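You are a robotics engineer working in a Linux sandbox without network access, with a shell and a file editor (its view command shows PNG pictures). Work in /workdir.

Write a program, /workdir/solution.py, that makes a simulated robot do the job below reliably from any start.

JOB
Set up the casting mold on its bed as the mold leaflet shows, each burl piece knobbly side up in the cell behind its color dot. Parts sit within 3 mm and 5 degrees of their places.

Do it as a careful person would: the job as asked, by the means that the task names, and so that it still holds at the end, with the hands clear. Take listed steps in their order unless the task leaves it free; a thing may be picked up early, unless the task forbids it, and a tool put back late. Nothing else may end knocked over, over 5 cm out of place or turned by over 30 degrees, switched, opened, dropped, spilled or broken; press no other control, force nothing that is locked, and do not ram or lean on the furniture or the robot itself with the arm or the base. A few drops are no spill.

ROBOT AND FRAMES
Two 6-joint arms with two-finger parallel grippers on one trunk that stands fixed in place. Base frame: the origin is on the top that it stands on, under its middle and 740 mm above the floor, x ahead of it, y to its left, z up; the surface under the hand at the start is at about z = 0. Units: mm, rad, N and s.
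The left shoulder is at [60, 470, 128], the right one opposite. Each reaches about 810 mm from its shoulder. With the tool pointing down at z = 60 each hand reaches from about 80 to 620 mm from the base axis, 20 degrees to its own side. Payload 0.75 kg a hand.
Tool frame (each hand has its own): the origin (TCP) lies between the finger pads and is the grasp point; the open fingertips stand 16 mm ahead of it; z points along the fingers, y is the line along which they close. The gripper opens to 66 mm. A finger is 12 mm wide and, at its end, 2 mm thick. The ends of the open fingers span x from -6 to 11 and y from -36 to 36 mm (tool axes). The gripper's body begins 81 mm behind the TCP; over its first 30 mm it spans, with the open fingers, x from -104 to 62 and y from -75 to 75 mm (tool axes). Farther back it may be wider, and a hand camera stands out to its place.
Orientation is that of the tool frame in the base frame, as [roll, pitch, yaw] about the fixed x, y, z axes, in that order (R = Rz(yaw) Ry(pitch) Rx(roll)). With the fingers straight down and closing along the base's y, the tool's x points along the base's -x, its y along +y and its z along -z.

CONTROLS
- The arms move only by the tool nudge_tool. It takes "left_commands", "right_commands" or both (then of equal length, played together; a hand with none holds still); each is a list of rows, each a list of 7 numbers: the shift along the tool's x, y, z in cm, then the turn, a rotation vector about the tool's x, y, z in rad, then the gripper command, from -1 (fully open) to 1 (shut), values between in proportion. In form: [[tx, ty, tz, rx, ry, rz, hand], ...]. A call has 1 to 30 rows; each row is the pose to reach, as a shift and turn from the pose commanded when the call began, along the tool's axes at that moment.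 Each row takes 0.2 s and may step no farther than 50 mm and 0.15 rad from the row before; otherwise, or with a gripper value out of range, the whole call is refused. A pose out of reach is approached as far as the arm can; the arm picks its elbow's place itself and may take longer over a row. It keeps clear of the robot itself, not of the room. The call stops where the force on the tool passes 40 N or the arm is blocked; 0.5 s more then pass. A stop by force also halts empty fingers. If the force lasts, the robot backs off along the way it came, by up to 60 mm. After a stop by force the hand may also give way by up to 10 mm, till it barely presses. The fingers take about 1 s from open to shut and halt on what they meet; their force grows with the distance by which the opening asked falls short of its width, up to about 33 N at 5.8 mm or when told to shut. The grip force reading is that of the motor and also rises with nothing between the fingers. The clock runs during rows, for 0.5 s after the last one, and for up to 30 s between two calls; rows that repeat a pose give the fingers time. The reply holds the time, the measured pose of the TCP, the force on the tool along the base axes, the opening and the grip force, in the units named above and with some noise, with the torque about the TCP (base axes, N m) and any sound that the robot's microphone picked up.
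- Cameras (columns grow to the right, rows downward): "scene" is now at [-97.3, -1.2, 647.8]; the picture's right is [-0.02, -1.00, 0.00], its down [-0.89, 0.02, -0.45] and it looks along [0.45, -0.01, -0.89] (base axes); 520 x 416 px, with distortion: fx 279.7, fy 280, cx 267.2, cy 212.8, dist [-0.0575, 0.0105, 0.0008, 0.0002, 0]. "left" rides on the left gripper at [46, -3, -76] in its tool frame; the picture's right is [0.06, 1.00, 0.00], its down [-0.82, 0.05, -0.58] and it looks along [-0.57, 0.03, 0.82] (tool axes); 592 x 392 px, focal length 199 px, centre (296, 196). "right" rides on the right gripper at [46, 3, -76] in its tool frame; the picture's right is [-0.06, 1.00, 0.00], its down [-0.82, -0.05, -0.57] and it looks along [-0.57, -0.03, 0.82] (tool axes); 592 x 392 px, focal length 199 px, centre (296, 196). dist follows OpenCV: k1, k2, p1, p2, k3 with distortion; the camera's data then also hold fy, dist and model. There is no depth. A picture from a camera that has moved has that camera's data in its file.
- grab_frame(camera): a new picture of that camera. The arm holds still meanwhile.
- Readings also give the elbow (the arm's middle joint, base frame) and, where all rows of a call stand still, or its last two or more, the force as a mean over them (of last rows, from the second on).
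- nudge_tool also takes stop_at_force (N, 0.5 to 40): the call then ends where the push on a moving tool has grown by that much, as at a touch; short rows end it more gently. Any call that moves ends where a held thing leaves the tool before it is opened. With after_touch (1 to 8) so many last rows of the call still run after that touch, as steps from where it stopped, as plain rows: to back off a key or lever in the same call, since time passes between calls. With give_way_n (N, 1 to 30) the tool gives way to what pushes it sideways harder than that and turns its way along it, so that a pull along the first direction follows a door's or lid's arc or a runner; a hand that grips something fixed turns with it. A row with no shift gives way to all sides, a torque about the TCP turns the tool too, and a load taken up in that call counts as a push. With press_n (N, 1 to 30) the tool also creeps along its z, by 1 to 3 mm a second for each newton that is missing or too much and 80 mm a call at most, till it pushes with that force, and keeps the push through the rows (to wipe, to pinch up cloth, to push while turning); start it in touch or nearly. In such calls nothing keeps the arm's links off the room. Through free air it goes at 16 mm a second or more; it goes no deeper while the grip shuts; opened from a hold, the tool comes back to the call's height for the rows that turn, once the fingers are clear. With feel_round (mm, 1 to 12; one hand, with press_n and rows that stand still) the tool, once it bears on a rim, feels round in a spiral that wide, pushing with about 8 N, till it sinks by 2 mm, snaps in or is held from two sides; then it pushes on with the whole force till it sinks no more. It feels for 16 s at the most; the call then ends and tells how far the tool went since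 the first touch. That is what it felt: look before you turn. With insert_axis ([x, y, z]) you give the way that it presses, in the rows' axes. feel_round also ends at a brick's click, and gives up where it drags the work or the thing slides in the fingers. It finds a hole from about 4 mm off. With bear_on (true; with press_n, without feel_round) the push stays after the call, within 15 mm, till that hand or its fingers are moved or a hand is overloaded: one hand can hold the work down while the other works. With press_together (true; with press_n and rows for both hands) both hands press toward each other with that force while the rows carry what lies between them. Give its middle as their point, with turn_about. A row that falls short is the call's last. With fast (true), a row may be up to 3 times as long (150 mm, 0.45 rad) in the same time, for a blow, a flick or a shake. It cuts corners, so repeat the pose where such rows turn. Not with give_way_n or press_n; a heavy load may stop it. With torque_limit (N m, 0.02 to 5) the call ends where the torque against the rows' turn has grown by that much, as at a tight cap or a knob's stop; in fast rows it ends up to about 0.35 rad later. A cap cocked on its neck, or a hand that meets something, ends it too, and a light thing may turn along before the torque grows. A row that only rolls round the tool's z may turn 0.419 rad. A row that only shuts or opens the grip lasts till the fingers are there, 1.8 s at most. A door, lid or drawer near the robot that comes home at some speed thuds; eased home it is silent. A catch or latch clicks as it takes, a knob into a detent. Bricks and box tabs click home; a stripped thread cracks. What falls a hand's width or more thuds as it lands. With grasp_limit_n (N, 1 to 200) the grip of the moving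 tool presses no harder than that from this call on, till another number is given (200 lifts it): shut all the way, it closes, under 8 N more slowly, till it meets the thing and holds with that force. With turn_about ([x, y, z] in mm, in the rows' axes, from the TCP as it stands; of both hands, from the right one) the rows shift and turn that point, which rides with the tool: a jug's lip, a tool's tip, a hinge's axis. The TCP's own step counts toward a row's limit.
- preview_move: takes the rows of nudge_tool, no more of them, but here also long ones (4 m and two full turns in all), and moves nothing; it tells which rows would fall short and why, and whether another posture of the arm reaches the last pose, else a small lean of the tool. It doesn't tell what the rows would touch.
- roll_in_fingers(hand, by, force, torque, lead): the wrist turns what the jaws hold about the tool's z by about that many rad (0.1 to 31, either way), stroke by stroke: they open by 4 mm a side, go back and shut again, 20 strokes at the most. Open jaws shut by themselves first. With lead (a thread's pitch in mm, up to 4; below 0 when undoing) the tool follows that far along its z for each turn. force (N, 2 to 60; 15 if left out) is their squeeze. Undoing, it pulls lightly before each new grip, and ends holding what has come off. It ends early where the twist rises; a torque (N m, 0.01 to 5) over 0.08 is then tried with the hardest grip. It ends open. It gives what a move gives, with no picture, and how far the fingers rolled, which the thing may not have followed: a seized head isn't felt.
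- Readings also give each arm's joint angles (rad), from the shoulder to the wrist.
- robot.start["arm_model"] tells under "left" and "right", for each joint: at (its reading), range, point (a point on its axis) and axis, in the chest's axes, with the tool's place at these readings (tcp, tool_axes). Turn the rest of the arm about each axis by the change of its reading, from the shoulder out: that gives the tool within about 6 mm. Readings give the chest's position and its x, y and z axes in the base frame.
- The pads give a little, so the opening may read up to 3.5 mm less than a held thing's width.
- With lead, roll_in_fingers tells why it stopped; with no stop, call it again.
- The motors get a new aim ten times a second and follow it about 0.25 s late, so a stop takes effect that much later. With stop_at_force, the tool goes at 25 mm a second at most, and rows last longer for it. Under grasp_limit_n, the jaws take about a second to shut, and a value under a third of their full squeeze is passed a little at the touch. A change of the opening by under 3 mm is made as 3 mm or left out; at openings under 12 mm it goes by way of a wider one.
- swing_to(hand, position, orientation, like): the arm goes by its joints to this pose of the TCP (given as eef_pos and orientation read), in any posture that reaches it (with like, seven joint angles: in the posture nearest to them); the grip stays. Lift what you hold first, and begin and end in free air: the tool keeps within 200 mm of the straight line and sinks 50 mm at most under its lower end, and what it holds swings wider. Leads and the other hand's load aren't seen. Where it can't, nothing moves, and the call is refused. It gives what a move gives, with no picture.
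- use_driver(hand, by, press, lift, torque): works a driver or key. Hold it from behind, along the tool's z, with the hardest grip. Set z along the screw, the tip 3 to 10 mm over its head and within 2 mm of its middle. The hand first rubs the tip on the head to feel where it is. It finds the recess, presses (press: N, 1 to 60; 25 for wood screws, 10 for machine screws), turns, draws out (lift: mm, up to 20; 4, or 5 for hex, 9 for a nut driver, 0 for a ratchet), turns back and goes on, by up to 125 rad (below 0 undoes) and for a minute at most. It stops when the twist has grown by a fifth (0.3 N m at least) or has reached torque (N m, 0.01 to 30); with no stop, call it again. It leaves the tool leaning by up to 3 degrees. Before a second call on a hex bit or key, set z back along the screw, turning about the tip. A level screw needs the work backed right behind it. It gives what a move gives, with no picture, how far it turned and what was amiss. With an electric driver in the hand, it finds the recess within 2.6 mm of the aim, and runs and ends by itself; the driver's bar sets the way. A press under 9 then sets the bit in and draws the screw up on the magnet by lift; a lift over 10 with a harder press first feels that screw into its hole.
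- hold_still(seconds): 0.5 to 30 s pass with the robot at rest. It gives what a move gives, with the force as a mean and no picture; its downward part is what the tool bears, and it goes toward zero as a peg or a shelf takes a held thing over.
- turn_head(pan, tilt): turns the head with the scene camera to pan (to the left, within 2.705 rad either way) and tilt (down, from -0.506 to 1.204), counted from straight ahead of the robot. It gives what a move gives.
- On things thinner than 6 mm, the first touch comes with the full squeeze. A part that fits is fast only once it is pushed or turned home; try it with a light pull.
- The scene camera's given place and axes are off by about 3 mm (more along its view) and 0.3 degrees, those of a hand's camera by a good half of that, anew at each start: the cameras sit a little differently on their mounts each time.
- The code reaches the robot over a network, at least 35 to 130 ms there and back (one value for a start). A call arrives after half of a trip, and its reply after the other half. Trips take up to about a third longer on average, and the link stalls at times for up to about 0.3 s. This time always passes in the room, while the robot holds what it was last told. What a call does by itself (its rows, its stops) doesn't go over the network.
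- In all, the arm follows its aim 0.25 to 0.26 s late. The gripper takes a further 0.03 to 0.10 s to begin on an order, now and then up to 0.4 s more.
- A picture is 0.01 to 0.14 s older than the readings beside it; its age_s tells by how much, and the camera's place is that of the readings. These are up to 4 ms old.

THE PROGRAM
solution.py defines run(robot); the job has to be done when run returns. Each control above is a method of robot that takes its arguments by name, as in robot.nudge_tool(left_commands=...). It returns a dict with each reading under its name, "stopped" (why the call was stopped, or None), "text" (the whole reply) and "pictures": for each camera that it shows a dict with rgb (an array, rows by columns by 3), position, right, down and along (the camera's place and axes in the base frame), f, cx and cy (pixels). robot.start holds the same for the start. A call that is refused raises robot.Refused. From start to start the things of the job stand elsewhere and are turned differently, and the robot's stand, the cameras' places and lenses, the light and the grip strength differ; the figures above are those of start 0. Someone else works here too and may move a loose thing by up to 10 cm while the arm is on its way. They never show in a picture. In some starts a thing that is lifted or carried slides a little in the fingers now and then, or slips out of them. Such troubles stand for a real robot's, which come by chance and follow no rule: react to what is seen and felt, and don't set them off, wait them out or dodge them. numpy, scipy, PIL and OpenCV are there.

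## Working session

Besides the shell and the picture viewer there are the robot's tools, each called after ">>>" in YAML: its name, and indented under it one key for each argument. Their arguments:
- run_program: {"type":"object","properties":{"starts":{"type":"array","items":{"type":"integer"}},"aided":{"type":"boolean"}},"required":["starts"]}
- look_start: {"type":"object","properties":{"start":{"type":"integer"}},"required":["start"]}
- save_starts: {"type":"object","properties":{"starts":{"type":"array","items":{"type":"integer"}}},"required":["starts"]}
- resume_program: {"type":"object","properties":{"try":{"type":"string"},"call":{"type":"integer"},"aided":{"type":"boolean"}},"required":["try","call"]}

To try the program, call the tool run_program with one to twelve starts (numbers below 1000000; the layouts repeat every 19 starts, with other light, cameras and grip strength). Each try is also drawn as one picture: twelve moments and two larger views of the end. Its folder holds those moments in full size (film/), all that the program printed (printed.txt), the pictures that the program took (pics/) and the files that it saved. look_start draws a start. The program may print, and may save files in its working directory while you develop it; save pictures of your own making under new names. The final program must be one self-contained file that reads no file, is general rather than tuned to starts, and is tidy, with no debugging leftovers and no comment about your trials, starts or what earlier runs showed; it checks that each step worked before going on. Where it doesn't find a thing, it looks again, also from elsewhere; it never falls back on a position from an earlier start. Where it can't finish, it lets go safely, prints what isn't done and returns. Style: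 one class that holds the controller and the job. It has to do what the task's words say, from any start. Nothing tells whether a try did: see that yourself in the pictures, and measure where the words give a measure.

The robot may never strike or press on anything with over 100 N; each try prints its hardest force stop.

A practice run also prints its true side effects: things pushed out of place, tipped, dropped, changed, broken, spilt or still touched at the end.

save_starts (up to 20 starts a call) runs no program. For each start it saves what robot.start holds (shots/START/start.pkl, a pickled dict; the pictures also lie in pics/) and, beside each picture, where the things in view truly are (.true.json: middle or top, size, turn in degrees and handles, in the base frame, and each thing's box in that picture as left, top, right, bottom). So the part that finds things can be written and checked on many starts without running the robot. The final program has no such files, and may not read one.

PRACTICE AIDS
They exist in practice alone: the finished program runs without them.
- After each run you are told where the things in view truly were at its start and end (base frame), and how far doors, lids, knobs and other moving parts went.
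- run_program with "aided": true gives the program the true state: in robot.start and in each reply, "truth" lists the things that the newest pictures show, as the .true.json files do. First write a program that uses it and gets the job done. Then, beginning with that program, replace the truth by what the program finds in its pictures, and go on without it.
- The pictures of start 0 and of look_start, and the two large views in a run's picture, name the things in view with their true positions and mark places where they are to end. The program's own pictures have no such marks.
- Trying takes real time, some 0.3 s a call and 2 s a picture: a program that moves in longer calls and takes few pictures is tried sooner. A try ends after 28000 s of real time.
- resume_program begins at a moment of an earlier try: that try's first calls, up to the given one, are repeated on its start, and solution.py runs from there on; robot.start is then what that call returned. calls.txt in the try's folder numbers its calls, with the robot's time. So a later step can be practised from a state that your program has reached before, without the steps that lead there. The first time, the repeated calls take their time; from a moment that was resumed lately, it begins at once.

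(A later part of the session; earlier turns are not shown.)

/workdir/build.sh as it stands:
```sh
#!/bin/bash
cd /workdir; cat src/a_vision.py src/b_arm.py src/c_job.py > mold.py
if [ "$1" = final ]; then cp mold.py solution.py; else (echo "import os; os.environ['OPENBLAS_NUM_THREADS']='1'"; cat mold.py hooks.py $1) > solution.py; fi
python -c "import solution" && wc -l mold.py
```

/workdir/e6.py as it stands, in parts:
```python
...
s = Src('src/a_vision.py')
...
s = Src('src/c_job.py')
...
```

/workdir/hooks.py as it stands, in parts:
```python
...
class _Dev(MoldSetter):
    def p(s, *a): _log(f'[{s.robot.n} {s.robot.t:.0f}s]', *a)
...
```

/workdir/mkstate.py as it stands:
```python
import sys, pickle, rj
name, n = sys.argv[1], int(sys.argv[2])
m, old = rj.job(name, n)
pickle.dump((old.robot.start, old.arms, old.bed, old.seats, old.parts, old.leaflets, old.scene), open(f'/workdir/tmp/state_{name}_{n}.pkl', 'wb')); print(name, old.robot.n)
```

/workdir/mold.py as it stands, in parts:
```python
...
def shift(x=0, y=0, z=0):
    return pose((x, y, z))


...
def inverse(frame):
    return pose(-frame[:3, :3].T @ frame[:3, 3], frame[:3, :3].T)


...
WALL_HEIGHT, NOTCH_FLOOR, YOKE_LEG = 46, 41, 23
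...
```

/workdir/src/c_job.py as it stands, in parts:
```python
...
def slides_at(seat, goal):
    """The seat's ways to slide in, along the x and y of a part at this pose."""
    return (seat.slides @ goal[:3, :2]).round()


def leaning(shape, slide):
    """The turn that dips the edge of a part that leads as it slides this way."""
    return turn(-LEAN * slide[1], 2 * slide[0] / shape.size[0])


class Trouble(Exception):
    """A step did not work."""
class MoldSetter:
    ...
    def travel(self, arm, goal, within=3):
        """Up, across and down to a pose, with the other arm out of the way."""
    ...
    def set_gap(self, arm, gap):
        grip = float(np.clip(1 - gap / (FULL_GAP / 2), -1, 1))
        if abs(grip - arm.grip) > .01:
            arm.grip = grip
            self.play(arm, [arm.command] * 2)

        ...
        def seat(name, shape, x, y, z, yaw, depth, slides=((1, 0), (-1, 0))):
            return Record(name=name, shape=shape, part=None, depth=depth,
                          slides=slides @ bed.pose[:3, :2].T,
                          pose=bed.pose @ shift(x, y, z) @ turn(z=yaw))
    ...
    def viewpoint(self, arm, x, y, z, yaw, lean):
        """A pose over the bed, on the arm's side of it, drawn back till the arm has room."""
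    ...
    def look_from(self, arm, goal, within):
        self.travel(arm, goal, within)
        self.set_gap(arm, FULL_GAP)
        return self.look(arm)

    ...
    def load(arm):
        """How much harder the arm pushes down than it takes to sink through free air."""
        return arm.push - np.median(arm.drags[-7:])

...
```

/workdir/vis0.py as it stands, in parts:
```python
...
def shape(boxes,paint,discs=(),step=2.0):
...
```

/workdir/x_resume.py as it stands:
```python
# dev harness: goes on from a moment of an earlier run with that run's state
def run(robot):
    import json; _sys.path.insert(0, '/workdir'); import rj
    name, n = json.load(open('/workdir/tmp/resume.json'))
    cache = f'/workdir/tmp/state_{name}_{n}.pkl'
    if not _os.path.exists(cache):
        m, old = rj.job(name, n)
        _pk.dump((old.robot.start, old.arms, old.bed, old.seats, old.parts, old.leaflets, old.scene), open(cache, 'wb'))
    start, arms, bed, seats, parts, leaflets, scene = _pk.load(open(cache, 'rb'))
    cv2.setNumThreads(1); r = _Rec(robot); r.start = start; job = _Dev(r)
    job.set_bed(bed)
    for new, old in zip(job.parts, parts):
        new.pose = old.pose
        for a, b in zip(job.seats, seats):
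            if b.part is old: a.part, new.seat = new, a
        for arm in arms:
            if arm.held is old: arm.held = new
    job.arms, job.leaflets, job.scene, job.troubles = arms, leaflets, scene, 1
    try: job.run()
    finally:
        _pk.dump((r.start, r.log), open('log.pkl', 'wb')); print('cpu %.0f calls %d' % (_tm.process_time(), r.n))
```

```bash
cd /workdir && cp -r src keep/src_028
cat > x_over.py <<'E'
# test harness: lets go of some parts over the mold
_N = {}
def _over(name):
    inner = getattr(_Dev, name)
    def f(s, arm, seat, nominal):
        if 'rng' not in _N:
            _N['rng'] = rng = np.random.default_rng(int(abs(s.robot.start['left_eef_pos'][0]) * 1e3))
            _N['when'] = {'wall': [2], 'divider': [int(rng.integers(1, 5))], 'burl': [int(rng.integers(1, 4))], 'yoke': [int(rng.integers(1, 3))]}
        k = seat.shape.kind; _N[k] = _N.get(k, 0) + 1; rng = _N['rng']
        if _N[k] in _N['when'][k]:
            lean = leaning(seat.shape, slides_at(seat, nominal)[0])
            goal = shift(*rng.normal(size=2) * rng.choice([3, 25]), seat.depth + rng.uniform(25, 45) + YOKE_LEG * (k == 'yoke')) @ nominal @ lean
            s.travel(arm, goal @ inverse(arm.hold))
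            part = arm.held; arm.held = None; s.set_gap(arm, min(arm.gap + 12, 66)); s.robot.hold_still(seconds=1); part.pose = None
            raise Trouble('TEST DROP ' + k)
        return inner(s, arm, seat, nominal)
    setattr(_Dev, name, f)
_over('insert'); _over('lay_in')
E
./build.sh x_over.py
```

```text
1763 mold.py
```

>>> run_program:
  starts: [1,4,10,12]
  aided: true

```text
start 1: the program ran to its end; ended at 6630 s after 3962 calls; force stops 0; side effects: none; picture: runs/029_start1/film.png
truly, at the start (base frame, mm): slotted side wall middle [228.0, 264.0, 23.0], turned -44.0 degrees; red clamp yoke middle [539.0, 343.0, 20.0], turned 159.0 degrees; slotted side wall middle [360.0, 315.0, 23.0], turned 93.0 degrees; red clamp yoke middle [384.0, 149.0, 20.0], turned -156.0 degrees; white mold divider middle [117.0, -165.0, 25.0], turned -58.0 degrees; white mold divider middle [140.0, -203.0, 25.0], turned -58.0 degrees; white mold divider middle [164.0, -240.0, 25.0], turned -58.0 degrees; white mold divider middle [187.0, -277.0, 25.0], turned -58.0 degrees; blue burl piece middle [295.0, -294.0, 17.0], turned 34.0 degrees; orange burl piece middle [378.0, -269.0, 17.0], turned 174.0 degrees; purple burl piece middle [344.0, -177.0, 17.0], turned -148.0 degrees; divider holder middle [152.0, -221.0, 8.0], turned -58.0 degrees; mold leaflet middle [583.0, -40.0, 133.0], turned -87.0 degrees; white oil strainer middle [303.0, 490.0, 21.0], turned -90.0 degrees
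truly, at the end (base frame, mm): slotted side wall middle [351.0, 0.0, 31.0], turned 90.0 degrees; red clamp yoke middle [539.0, 343.0, 20.0], turned 159.0 degrees; slotted side wall middle [269.0, 0.0, 31.0], turned -90.0 degrees; red clamp yoke middle [384.0, 149.0, 20.0], turned -156.0 degrees; white mold divider middle [308.0, -95.0, 18.0], turned 93.0 degrees; white mold divider middle [140.0, -203.0, 25.0], turned -58.0 degrees; white mold divider middle [164.0, -240.0, 25.0], turned -58.0 degrees; white mold divider middle [187.0, -277.0, 25.0], turned -58.0 degrees; blue burl piece middle [295.0, -294.0, 17.0], turned 34.0 degrees; orange burl piece middle [378.0, -269.0, 17.0], turned 174.0 degrees; purple burl piece middle [344.0, -177.0, 17.0], turned -148.0 degrees; small steel washer middle [245.0, 555.0, 21.0], turned -90.0 degrees; white oil strainer middle [303.0, 490.0, 21.0], turned -90.0 degrees; red exhaust valve middle [303.0, 535.0, 17.0], turned -90.0 degrees; short green vane middle [303.0, 580.0, 20.0], turned 0.0 degrees; small steel washer middle [245.0, 615.0, 21.0], turned -90.0 degrees
Trouble: TEST DROP wall
Trouble: the right arm stopped: stopped in row 5 (right hand): the held thing left the tool; the commanded pose is now the measured one
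Trouble: TEST DROP divider
Trouble: the fingers missed the divider
Trouble: out of place: near wall
Trouble: the near wall does not go in
Trouble: the left arm does not get to its goal
Trouble: the near wall does not go in
Trouble: the near wall does not go in
Trouble: the near wall does not go in
Trouble: the near wall does not go in
Trouble: the left arm does not get to its goal
Trouble: the near wall does not go in
Trouble: the fingers missed the divider
Trouble: the fingers missed the divider
Trouble: the fingers missed the divider
Not done: divider 1, divider 2, divider 3, divider 4, blue burl piece, orange burl piece, purple burl piece, left yoke, right yoke
cpu 148 calls 3962

start 4: the program ran to its end; ended at 773 s after 400 calls; force stops 0; side effects: none; picture: runs/029_start4/film.png
truly, at the start (base frame, mm): slotted side wall middle [258.0, 218.0, 23.0], turned -79.0 degrees; red clamp yoke middle [487.0, 367.0, 20.0], turned -46.0 degrees; slotted side wall middle [139.0, 72.0, 23.0], turned -109.0 degrees; red clamp yoke middle [384.0, 81.0, 20.0], turned 159.0 degrees; white mold divider middle [102.0, -56.0, 25.0], turned -87.0 degrees; white mold divider middle [105.0, -100.0, 25.0], turned -87.0 degrees; white mold divider middle [107.0, -144.0, 25.0], turned -87.0 degrees; white mold divider middle [110.0, -188.0, 25.0], turned -87.0 degrees; blue burl piece middle [402.0, -266.0, 17.0], turned -88.0 degrees; orange burl piece middle [210.0, -369.0, 17.0], turned 146.0 degrees; purple burl piece middle [360.0, -114.0, 17.0], turned 143.0 degrees; mold leaflet middle [523.0, 65.0, 133.0], turned -90.0 degrees; divider holder middle [106.0, -122.0, 8.0], turned -87.0 degrees
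truly, at the end (base frame, mm): slotted side wall middle [219.0, -1.0, 31.0], turned -90.0 degrees; red clamp yoke middle [487.0, 367.0, 20.0], turned -46.0 degrees; slotted side wall middle [257.0, 0.0, 20.0], turned 90.0 degrees; red clamp yoke middle [384.0, 81.0, 20.0], turned 159.0 degrees; white mold divider middle [102.0, -56.0, 25.0], turned -87.0 degrees; white mold divider middle [105.0, -100.0, 25.0], turned -87.0 degrees; white mold divider middle [107.0, -144.0, 25.0], turned -87.0 degrees; white mold divider middle [110.0, -188.0, 25.0], turned -87.0 degrees; blue burl piece middle [402.0, -266.0, 17.0], turned -88.0 degrees; orange burl piece middle [210.0, -369.0, 17.0], turned 146.0 degrees; purple burl piece middle [360.0, -114.0, 17.0], turned 143.0 degrees; white oil strainer middle [253.0, 490.0, 21.0], turned -90.0 degrees; red exhaust valve middle [253.0, 535.0, 17.0], turned -90.0 degrees; small steel washer middle [195.0, 555.0, 21.0], turned -90.0 degrees; short green vane middle [253.0, 580.0, 20.0], turned 0.0 degrees; pump parts board middle [225.0, 595.0, 12.0], turned -90.0 degrees
Trouble: TEST DROP wall
Trouble: out of place: near wall
Trouble: the wall is not as it was seen
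Trouble: there is no way to move the wall
Trouble: the fingers met something at the wall
Trouble: there is no way to move the wall
Trouble: the wall is not where it was seen
Trouble: the wall is not where it was seen
Trouble: no loose wall is in sight
Trouble: there is no way to move the wall
Trouble: the wall is not where it was seen
Trouble: no loose wall is in sight
Trouble: there is no way to move the wall
Trouble: the wall is not where it was seen
Trouble: the wall is not where it was seen
Trouble: no loose wall is in sight
Not done: far wall, divider 1, divider 2, divider 3, divider 4, blue burl piece, orange burl piece, purple burl piece, left yoke, right yoke
cpu 170 calls 400

start 10: the program ran to its end; ended at 2037 s after 1197 calls; force stops 0; side effects: none; picture: runs/029_start10/film.png
truly, at the start (base frame, mm): slotted side wall middle [138.0, 87.0, 23.0], turned -74.0 degrees; red clamp yoke middle [327.0, 167.0, 20.0], turned 52.0 degrees; slotted side wall middle [220.0, 199.0, 23.0], turned 101.0 degrees; red clamp yoke middle [192.0, -91.0, 20.0], turned -41.0 degrees; white mold divider middle [258.0, -237.0, 25.0], turned -127.0 degrees; white mold divider middle [231.0, -272.0, 25.0], turned -127.0 degrees; white mold divider middle [205.0, -307.0, 25.0], turned -127.0 degrees; white mold divider middle [178.0, -342.0, 25.0], turned -127.0 degrees; blue burl piece middle [346.0, -251.0, 17.0], turned -73.0 degrees; orange burl piece middle [526.0, -284.0, 17.0], turned 115.0 degrees; purple burl piece middle [420.0, -183.0, 17.0], turned -136.0 degrees; flat middle plate middle [414.0, 475.0, 15.0], turned -90.0 degrees; plate rest middle [410.0, 475.0, 6.0], turned -90.0 degrees; white oil strainer middle [303.0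, 440.0, 21.0], turned -90.0 degrees; red exhaust valve middle [303.0, 485.0, 17.0], turned -90.0 degrees; short green vane middle [303.0, 530.0, 20.0], turned 0.0 degrees
truly, at the end (base frame, mm): slotted side wall middle [269.0, -50.0, 31.0], turned -90.0 degrees; red clamp yoke middle [327.0, 167.0, 20.0], turned 52.0 degrees; slotted side wall middle [351.0, -50.0, 31.0], turned 90.0 degrees; red clamp yoke middle [192.0, -91.0, 20.0], turned -41.0 degrees; white mold divider middle [310.0, -107.0, 34.0], turned 90.0 degrees; white mold divider middle [310.0, -69.0, 34.0], turned 90.0 degrees; white mold divider middle [307.0, 14.0, 18.0], turned 24.0 degrees; white mold divider middle [309.0, -31.0, 34.0], turned 89.0 degrees; blue burl piece middle [346.0, -251.0, 17.0], turned -73.0 degrees; orange burl piece middle [526.0, -284.0, 17.0], turned 115.0 degrees; purple burl piece middle [420.0, -183.0, 17.0], turned -136.0 degrees; small steel washer middle [245.0, 505.0, 21.0], turned -90.0 degrees; small steel washer middle [245.0, 565.0, 21.0], turned -90.0 degrees; red exhaust valve middle [303.0, 485.0, 17.0], turned -90.0 degrees; short green vane middle [303.0, 530.0, 20.0], turned 0.0 degrees; white oil strainer middle [303.0, 440.0, 21.0], turned -90.0 degrees
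Trouble: TEST DROP wall
Trouble: TEST DROP divider
Trouble: there is no way to move the divider
Trouble: the divider is not where it was seen
Trouble: there is no way to move the divider
Trouble: there is no way to move the divider
Trouble: there is no way to move the divider
Trouble: there is no way to move the divider
Trouble: the divider is not where it was seen
Trouble: there is no way to move the divider
Trouble: no loose divider is in sight
Trouble: there is no way to move the divider
Trouble: there is no way to move the divider
Trouble: no loose divider is in sight
Trouble: there is no way to move the divider
Trouble: there is no way to move the divider
Not done: divider 1, blue burl piece, orange burl piece, purple burl piece, left yoke, right yoke
cpu 129 calls 1197

start 12: the program ran to its end; ended at 4001 s after 2369 calls; force stops 0; side effects: none; picture: runs/029_start12/film.png
truly, at the start (base frame, mm): slotted side wall middle [205.0, 103.0, 23.0], turned 2.0 degrees; red clamp yoke middle [443.0, 207.0, 20.0], turned -94.0 degrees; slotted side wall middle [246.0, 270.0, 23.0], turned 114.0 degrees; red clamp yoke middle [252.0, 153.0, 20.0], turned -89.0 degrees; white mold divider middle [147.0, -148.0, 25.0], turned -53.0 degrees; white mold divider middle [173.0, -183.0, 25.0], turned -53.0 degrees; white mold divider middle [200.0, -218.0, 25.0], turned -53.0 degrees; white mold divider middle [226.0, -253.0, 25.0], turned -53.0 degrees; blue burl piece middle [347.0, -321.0, 17.0], turned -73.0 degrees; orange burl piece middle [458.0, -408.0, 17.0], turned 52.0 degrees; purple burl piece middle [392.0, -189.0, 17.0], turned -87.0 degrees; divider holder middle [187.0, -201.0, 8.0], turned -53.0 degrees; mold leaflet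 middle [576.0, -67.0, 133.0], turned -79.0 degrees
truly, at the end (base frame, mm): slotted side wall middle [351.0, -50.0, 31.0], turned 90.0 degrees; red clamp yoke middle [443.0, 207.0, 20.0], turned -94.0 degrees; slotted side wall middle [269.0, -51.0, 31.0], turned -90.0 degrees; red clamp yoke middle [252.0, 153.0, 20.0], turned -89.0 degrees; white mold divider middle [311.0, -107.0, 34.0], turned -90.0 degrees; white mold divider middle [320.0, -5.0, 18.0], turned -40.0 degrees; white mold divider middle [193.0, 5.0, 39.0], turned -153.0 degrees; white mold divider middle [310.0, -69.0, 34.0], turned -90.0 degrees; blue burl piece middle [347.0, -321.0, 17.0], turned -73.0 degrees; orange burl piece middle [458.0, -408.0, 17.0], turned 52.0 degrees; purple burl piece middle [392.0, -189.0, 17.0], turned -87.0 degrees; small steel washer middle [245.0, 505.0, 21.0], turned -90.0 degrees; small steel washer middle [245.0, 565.0, 21.0], turned -90.0 degrees; red exhaust valve middle [303.0, 485.0, 17.0], turned -90.0 degrees; short green vane middle [303.0, 530.0, 20.0], turned 0.0 degrees; white oil strainer middle [303.0, 440.0, 21.0], turned -90.0 degrees
Trouble: TEST DROP wall
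Trouble: TEST DROP divider
Trouble: the divider 2 does not go in
Trouble: the divider 2 does not go in
Trouble: the divider 2 does not go in
Trouble: the right arm does not get to its goal
Trouble: the right arm does not get to its goal
Trouble: the right arm does not get to its goal
Trouble: there is no way to move the divider
Trouble: there is no way to move the divider
Trouble: the divider is not where it was seen
Trouble: there is no way to move the divider
Trouble: there is no way to move the divider
Trouble: no loose divider is in sight
Trouble: there is no way to move the divider
Trouble: there is no way to move the divider
Not done: divider 1, divider 2, blue burl piece, orange burl piece, purple burl piece, left yoke, right yoke
cpu 125 calls 2369
```

```bash
cd /workdir
python - <<'E'
import cv2,numpy as np,glob,re
ims=[]
for r,ns in (('029_start1',None),('029_start4',None),('029_start10',None),('029_start12',None)):
    L=open(f'runs/{r}/dbg.txt').read().split('\n')
    k=[i for i,l in enumerate(L) if 'TEST DROP' in l]
    for i in k:
        n=int(re.match(r'\[(\d+)',L[i]).group(1))
        f=[x for x in sorted(glob.glob(f'runs/{r}/dbg/*')) if int(x.split('/')[-1][:4])>n and ('left' in x[-9:] or 'right' in x[-10:])][0]
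        print(r,n,f); im=cv2.imread(f)[0:480,250:950]; cv2.putText(im,f[9:],(5,20),0,.6,(0,255,255),2); ims.append(im)
while len(ims)%2: ims.append(ims[0]*0)
im=np.vstack([np.hstack(ims[i:i+2]) for i in range(0,len(ims),2)]); cv2.imwrite('tmp/z.png',cv2.resize(im,None,fx=.8,fy=.8,interpolation=cv2.INTER_AREA))
E
```

```text
029_start1 129 runs/029_start1/dbg/0138_left.jpg
029_start1 361 runs/029_start1/dbg/0369_left.jpg
029_start4 127 runs/029_start4/dbg/0136_left.jpg
029_start10 137 runs/029_start10/dbg/0146_left.jpg
029_start10 405 runs/029_start10/dbg/0413_left.jpg
029_start12 139 runs/029_start12/dbg/0148_left.jpg
029_start12 320 runs/029_start12/dbg/0328_left.jpg
```

View /workdir/tmp/z.png

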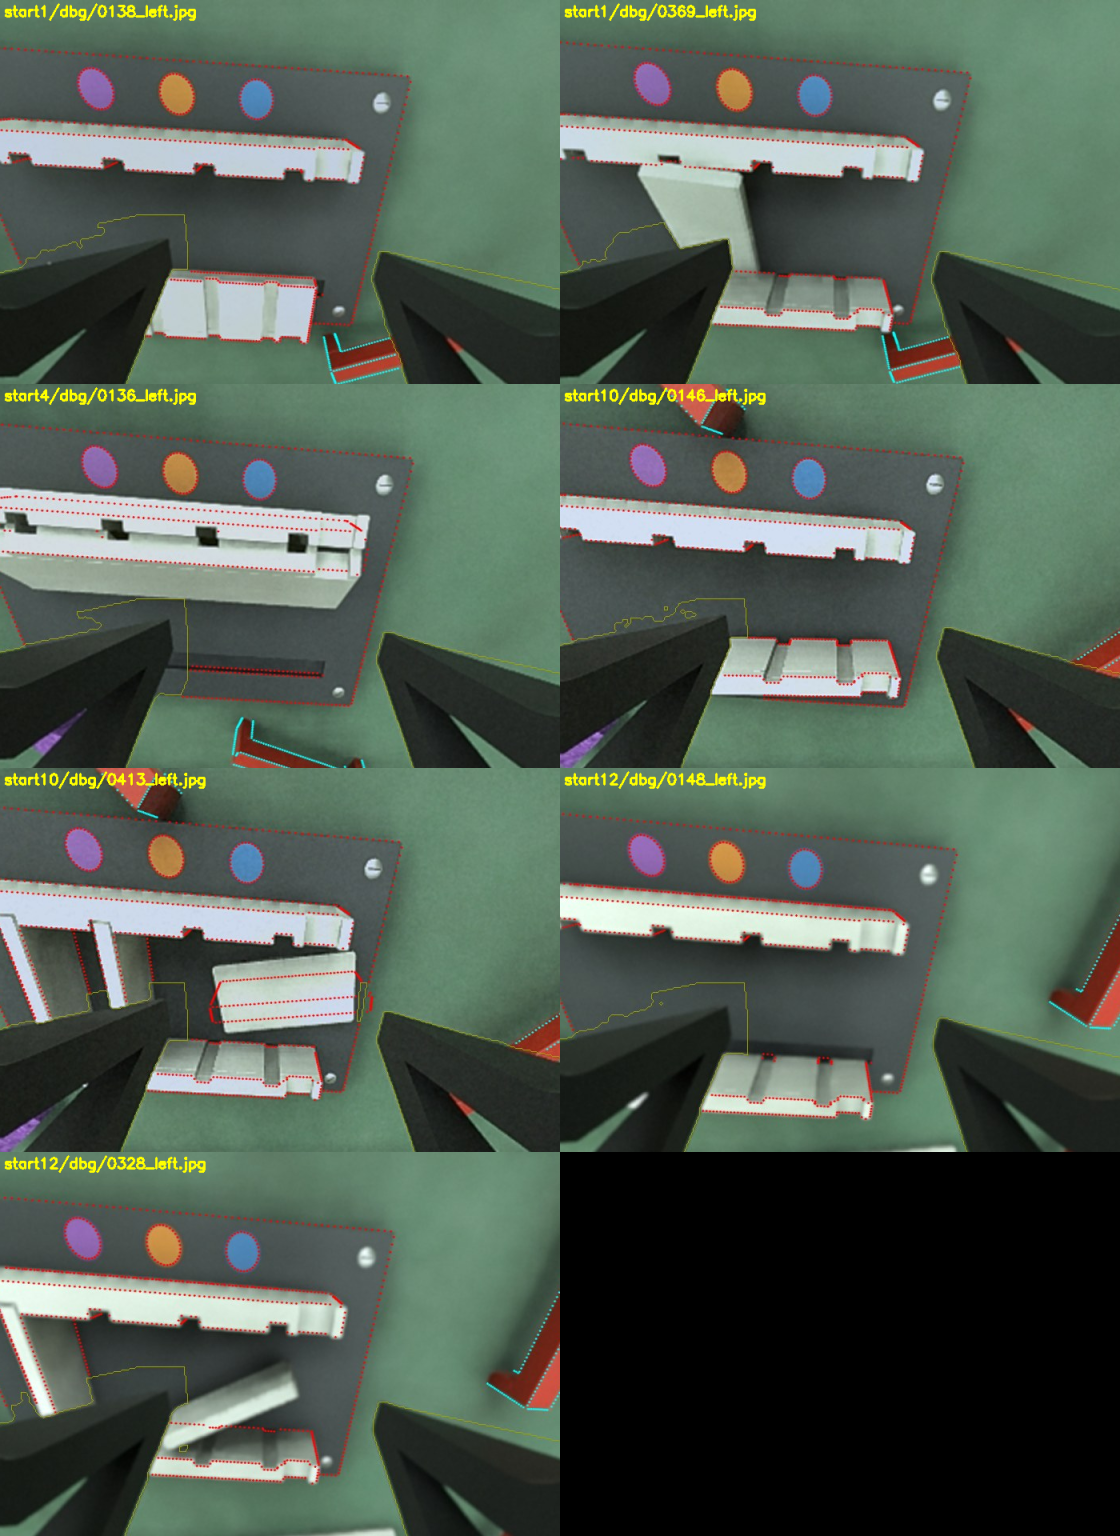

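```bash
cd /workdir && echo == 1; grep -E "RECOVER|plan|grip|ident|CHECKED|SEATED|survey" runs/029_start1/dbg.txt | sed -E "s/\('(burl|yoke)'.*//; s/\['[0-9]+\/[0-9]+', '[0-9]+\/[0-9]+', '[0-9]+\/[0-9]+'\]/&/" | awk -F'[][ ]' '$2>=355 && $2<520' | cut -c1-200; echo == 4;  grep -E "RECOVER|plan|grip|ident|CHECKED|SEATED|survey" runs/029_start4/dbg.txt | sed -E "s/\('(divider)'.*//" | awk -F'[][ ]' '$2>=127 && $2<260' | cut -c1-200; python - <<'E'
import pickle
st,log=pickle.load(open('runs/029_start1/log.pkl','rb'))
for i,(n,kw,r) in enumerate(log):
    if r.get('stopped'): print(i+1,[(round(q[2]['time'],1), [round(x) for x in q[2]['right_eef_pos']]) for q in log[i-5:i+1] if 'right_eef_pos' in q[2]])
E
```

```text
== 1
[355 580s]   grip right 6.8 of 8.0 [ 0.5 -0.4 -1.9  0.3 -0.1  0.3]
[361 589s] RECOVER TEST DROP divider
[366 597s] survey [313.9    2.62] [('divider', ([192, -278, 25], 1)), ('divider', ([167, -240, 25], 1)), ('divider', ([144, -203, 25], 1)), ('divider', ([274, -26, 34], 1)), 
[369 605s] CHECKED near wall True ['183/206', '183/206']  [ 0.52  0.02  0.08  0.14 -0.03 -0.1 ]
[369 605s] CHECKED far wall True ['125/133', '125/132']  [ 0.28 -0.1   0.02 -0.21  0.    0.01]
[369 605s] plan divider [274. -26.] right divider 4 cost 11 lean 0 w 8.0 0.1s
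[374 616s]   ident divider True 16 ['82/131', '45/66', '0/0'] [-3.09  0.32 11.92  0.05  1.16 -1.5 ] z 26.0 up [ 1.16 -0.07 57.29]
[374 616s] plan divider [271. -26.] right divider 4 cost 11 lean 0 w 8.0 0.1s
[376 617s]   ident divider True 8 ['72/110', '30/32', '20/23'] [-0.77 -0.03 -0.01 -0.    0.   -0.47] z 26.0 up [ 1.16 -0.08 57.29]
[389 637s]   grip right 11.7 of 8.0 [ 0.1 -0.8 -0.5 -0.  -0.5  0.2]
[389 637s] RECOVER the fingers missed the divider
[394 646s] survey [313.9    2.62] [('divider', ([192, -278, 25], 1)), ('divider', ([167, -240, 25], 1)), ('divider', ([144, -203, 25], 1)), ('divider', ([270, -26, 46], 1)), 
[397 653s] CHECKED near wall False ['104/251', '111/143']  [ 0.52  0.02  0.08  0.14 -0.03 -0.1 ]
[397 653s] CHECKED far wall True ['130/134', '134/137']  [ 0.29 -1.3   0.14  0.25 -0.03 -0.01]
[402 664s] CHECKED near wall False ['29/178', '154/171']  [ 0.52  0.02  0.08  0.14 -0.03 -0.1 ]
[406 673s] CHECKED near wall False ['29/120', '68/82']  [ 0.52  0.02  0.08  0.14 -0.03 -0.1 ]
[410 682s] CHECKED near wall False ['30/139', '85/124']  [ 0.52  0.02  0.08  0.14 -0.03 -0.1 ]
[410 682s] RECOVER out of place: near wall
[414 690s] survey [313.9    2.62] [('wall', ([273, 2, 31], 1)), ('divider', ([191, -278, 25], 1)), ('divider', ([167, -240, 25], 1)), ('divider', ([144, -203, 25], 1)), ('divider', ([270, -26, 46], 1)
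[417 698s] CHECKED far wall True ['130/134', '132/136']  [ 0.3  -1.18  0.14  0.26 -0.02 -0.  ]
[417 698s] plan wall [273.   2.] left near wall cost 16 lean 10 w 12.0 0.1s
[420 702s]   ident wall True 16 ['208/224', '172/205', '150/196'] [ 0.54 -0.27  0.81 -0.03 -8.93 -0.02] z 9.3 up [-9.03  0.07 56.58]
[423 705s] SEATED near wall False ['28/146', '193/202']  [ 0.8   0.56  0.89  9.07 -0.1  -0.12]
[426 707s] SEATED near wall False ['51/174', '156/252']  [ 0.8   0.56  0.89  9.07 -0.1  -0.12]
[426 707s] plan wall [273.   2.] left FALLEN cost 7 lean 20 w 12.0 0.0s
[430 710s]   ident wall True 4 ['135/142', '126/137', '110/147'] [-0.12  0.12  0.17  0.03 -0.01  0.  ] z 9.5 up [-9.05  0.04 56.58]
[444 732s]   grip left 11.1 of 12.0 [ 0.2 -0.4 -1.6 -0.1 -0.3  0.1]
[466 766s] survey [313.9    2.62] [('wall', ([179, 0, 23], 1)), ('divider', ([191, -278, 25], 1)), ('divider', ([167, -240, 25], 1)), ('divider', ([144, -203, 25], 1)), ('divider', ([270, -26, 46], 1)
[466 766s] plan wall [179.   0.] left near wall cost 27 lean 0 w 12.0 0.1s
[470 777s]   ident wall True 8 ['238/283', '227/273', '136/155'] [   1.11   -0.36    0.16    0.09   -0.08 -179.93] z 0.2 up [-0.06  0.05 57.3 ]
[470 777s] plan wall [180.  -0.] left near wall cost 15 lean 10 w 12.0 0.1s
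[474 781s]   ident wall True 4 ['212/227', '194/212', '182/241'] [ 0.09 -0.03  0.17  0.06 -0.01  0.03] z 0.3 up [-0.07 -0.   57.3 ]
[488 803s]   grip left 11.1 of 12.0 [ 0.1  0.6  0.2  0.   0.1 -0.1]
== 4
[127 201s] RECOVER TEST DROP wall
[132 210s] survey [253.2   -5.09] [('wall', ([215, -5, 37], 1)), 
[136 219s] CHECKED near wall False ['16/112', '81/87']  [ 0.66 -0.06 -0.    0.05  0.02  0.02]
[140 228s] CHECKED near wall False ['5/114', '85/88']  [ 0.66 -0.06 -0.    0.05  0.02  0.02]
[144 237s] CHECKED near wall False ['0/47', '49/52']  [ 0.66 -0.06 -0.    0.05  0.02  0.02]
[148 246s] CHECKED near wall False ['0/46', '45/47']  [ 0.66 -0.06 -0.    0.05  0.02  0.02]
[148 246s] RECOVER out of place: near wall
[152 254s] survey [253.2   -5.09] [('wall', ([215, -5, 37], 1)), ('wall', ([212, -6, 31], 1)), 
[152 254s] plan wall [215.  -5.] right far wall cost 14 lean 20 w 12.0 0.3s
[155 262s]   ident wall True 40 ['234/278', '225/275', '164/205'] [ 28.95  -6.13  21.37   0.33 -87.52  -0.5 ] z 35.5 up [-57.25   0.1    2.48]
[155 262s] plan wall [244. -11.] right FALLEN cost 4 lean 0 w 46.0 0.0s
[158 266s]   ident wall True 20 ['250/278', '200/293', '144/211'] [  0.64   5.75 -17.6   -0.32  50.8    0.14] z 17.9 up [-34.26   0.12  45.93]
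[158 266s] RECOVER the wall is not as it was seen
[162 274s] survey [253.2   -5.09] [('wall', ([231, -6, 36], 1)), ('wall', ([212, -6, 31], 1)), 
[162 274s] plan wall [212.  -6.] left near wall cost inf lean 0 w 12.0 1.3s
[165 283s]   ident wall True 16 ['145/151', '145/152', '126/185'] [  2.72   2.14  -2.35   1.74 -10.13   0.49] z 6.0 up [-10.11  -1.8   56.37]
[168 285s] SEATED near wall False ['30/118', '120/126']  [-1.49  2.65 -2.35 10.16  1.81  0.51]
[171 287s] SEATED near wall False ['4/57', '53/60']  [-1.49  2.65 -2.35 10.16  1.81  0.51]
[171 287s] plan wall [215.  -3.] left FALLEN cost inf lean 0 w 12.0 0.0s
[171 287s] RECOVER there is no way to move the wall
[175 295s] survey [253.2   -5.09] [('wall', ([231, -6, 36], 1)), ('wall', ([81, -59, 23], 1)), 
[175 295s] plan wall [245.  -6.] right FALLEN cost 5 lean 10 w 12.0 0.0s
[178 304s]   ident wall True 4 ['178/201', '150/193', '142/333'] [ 0.14  0.1  -0.06  0.04  0.03  0.08] z 17.8 up [-34.24   0.04  45.95]
[178 304s] plan wall [245.  -6.] right FALLEN cost 5 lean 10 w 12.0 0.0s
[180 305s]   ident wall True 4 ['173/206', '153/202', '136/331'] [-0.05  0.02 -0.01  0.02 -0.04 -0.07] z 17.8 up [-34.27   0.07  45.92]
[187 315s] RECOVER the fingers met something at the wall
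[192 324s] survey [253.2   -5.09] [('wall', ([231, -5, 36], 1)), ('wall', ([248, -8, 37], 1)), 
[192 324s] plan wall [248.  -8.] left near wall cost inf lean 0 w 12.0 1.3s
[196 335s]   ident wall True 40 ['89/90', '89/102', '95/137'] [-15.17  -0.18 -11.69   0.57  47.5    0.51] z 2.4 up [42.24 -0.31 38.71]
[196 335s] plan wall [233.  -8.] left FALLEN cost inf lean 0 w 46.0 0.0s
[196 335s] RECOVER there is no way to move the wall
[200 344s] survey [253.2   -5.09] [('wall', ([231, -5, 36], 1)), ('wall', ([82, -59, 23], 1)), 
[200 344s] plan wall [245.  -6.] left FALLEN cost 4 lean 0 w 12.0 0.0s
[203 352s]   ident wall True 16 ['274/357', '170/204', '173/221'] [ -31.58    0.03  -11.58   58.18   -0.02 -170.25] z 6.2 up [-1.   -0.02 57.29]
[207 356s] SEATED near wall True ['191/224', '197/230']  [ 0.67  0.05 -0.12  0.12 -0.06 -0.02]
[207 356s] plan wall [ 82. -59.] left far wall cost 27 lean -12 w 12.0 0.1s
[211 363s]   ident wall False 32 ['65/108', '108/205', '107/231'] [0. 0. 0. 0. 0. 0.] z -0.0 up [-0.   0.  57.3]
[215 367s]   ident wall False 32 ['72/156', '38/91', '40/97'] [0. 0. 0. 0. 0. 0.] z -0.0 up [-0.   0.  57.3]
[215 367s] RECOVER the wall is not where it was seen
[220 377s] survey [253.2   -5.09] [('wall', ([82, -147, 23], 1)), 
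[223 384s] CHECKED near wall True ['203/230', '203/230']  [ 0.55  0.13 -0.04  0.23  0.03 -0.06]
[223 384s] plan wall [  82. -147.] right far wall cost 17 lean -12 w 12.0 0.1s
[228 397s]   ident wall False 32 ['36/99', '82/200', '80/212'] [0. 0. 0. 0. 0. 0.] z -0.0 up [ 0.   0.  57.3]
[232 401s]   ident wall False 32 ['66/136', '43/107', '70/162'] [0. 0. 0. 0. 0. 0.] z -0.0 up [ 0.   0.  57.3]
[232 401s] RECOVER the wall is not where it was seen
[237 413s] survey [253.2   -5.09] [('wall', None), 
[240 421s] CHECKED near wall True ['175/230', '176/231']  [ 0.56  0.08  0.    0.15  0.03 -0.03]
155 [(242.2, [366, -38, 34]), (243.8, [366, -38, 29]), (245.4, [366, -38, 28]), (246.8, [363, -37, 28]), (248.2, [364, -40, 32]), (250.1, [366, -39, 79])]
```

```bash
cd /workdir
grep -E "plan burl" runs/024_start22/dbg.txt | head -2; cat > x_rain.py <<'E'
# data only: drops every burl and yoke over its seat, with no recovery
def _rain(s, arm, seat, nominal):
    rng = np.random.default_rng(int(_tm.time()) + s.robot.n); k = seat.shape.kind
    lean = leaning(seat.shape, slides_at(seat, nominal)[0])
    goal = shift(*rng.normal(size=2) * rng.choice([3, 20]), seat.depth + rng.uniform(22, 45) + YOKE_LEG * (k == 'yoke')) @ nominal @ lean
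    s.travel(arm, goal @ inverse(arm.hold))
    part = arm.held; arm.held = None; s.set_gap(arm, min(arm.gap + 12, 66)); s.robot.hold_still(seconds=1); part.pose = nominal
    s.look_from(arm, s.viewpoint(arm, -20, 20, 135, 0, 0), 15); s.p('RAIN', seat.name)
_Dev.insert = _Dev.lay_in = _rain
def _conf(s, arm, part, seat): seat.part, part.seat = part, seat; return True
_Dev.confirm = _conf
_Dev.check_mold = lambda s: None
E
cat x_resume.py x_rain.py > tmp/h.py; ./build.sh tmp/h.py
```

```text
[542 930s] plan burl [ 338. -174.] right [134.74 -13.53] cost 34 lean 0 w 58.0 1.1s
[547 943s] plan burl [ 338. -175.] right [134.74 -13.53] cost 34 lean 0 w 58.0 1.1s
1763 mold.py
```

```bash
cd /workdir && ls && cat build.sh && wc -l src/*.py
```

```text
__pycache__
ba.py
build.sh
burls.py
crop.py
dev0.py
e1.py
e2.py
e3.py
e4.py
e5.py
e6.py
ed1.py
ed2.py
ed3.py
ed4.py
ed5.py
ed6.py
ed7.py
edit.py
fin.py
hooks.py
keep
kin0.py
mkstate.py
mold.py
mont.py
pics
plot.py
replay.py
res.sh
rj.py
runs
seg.sh
shots
side.py
slides.py
solution.py
src
start0
sumry.sh
t1.py
t10.py
t11.py
t12.py
t13.py
t14.py
t15.py
t16.py
t17.py
t18.py
t19.py
t2.py
t20.py
t21.py
t22.py
t23.py
t24.py
t25.py
t26.py
t27.py
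t28.py
t29.py
t3.py
t30.py
t31.py
t32.py
t33.py
t34.py
t35.py
t36.py
t37.py
t38.py
t39.py
t4.py
t40.py
t41.py
t42.py
t43.py
t44.py
t45.py
t46.py
t5.py
t6.py
t7.py
t8.py
t9.py
tmp
vis0.py
x_drop.py
x_fall.py
x_over.py
x_rain.py
x_resume.py
x_slip.py
zoom.py
#!/bin/bash
cd /workdir; cat src/a_vision.py src/b_arm.py src/c_job.py > mold.py
if [ "$1" = final ]; then cp mold.py solution.py; else (echo "import os; os.environ['OPENBLAS_NUM_THREADS']='1'"; cat mold.py hooks.py $1) > solution.py; fi
python -c "import solution" && wc -l mold.py
  526 src/a_vision.py
   88 src/b_arm.py
 1149 src/c_job.py
 1763 total
```

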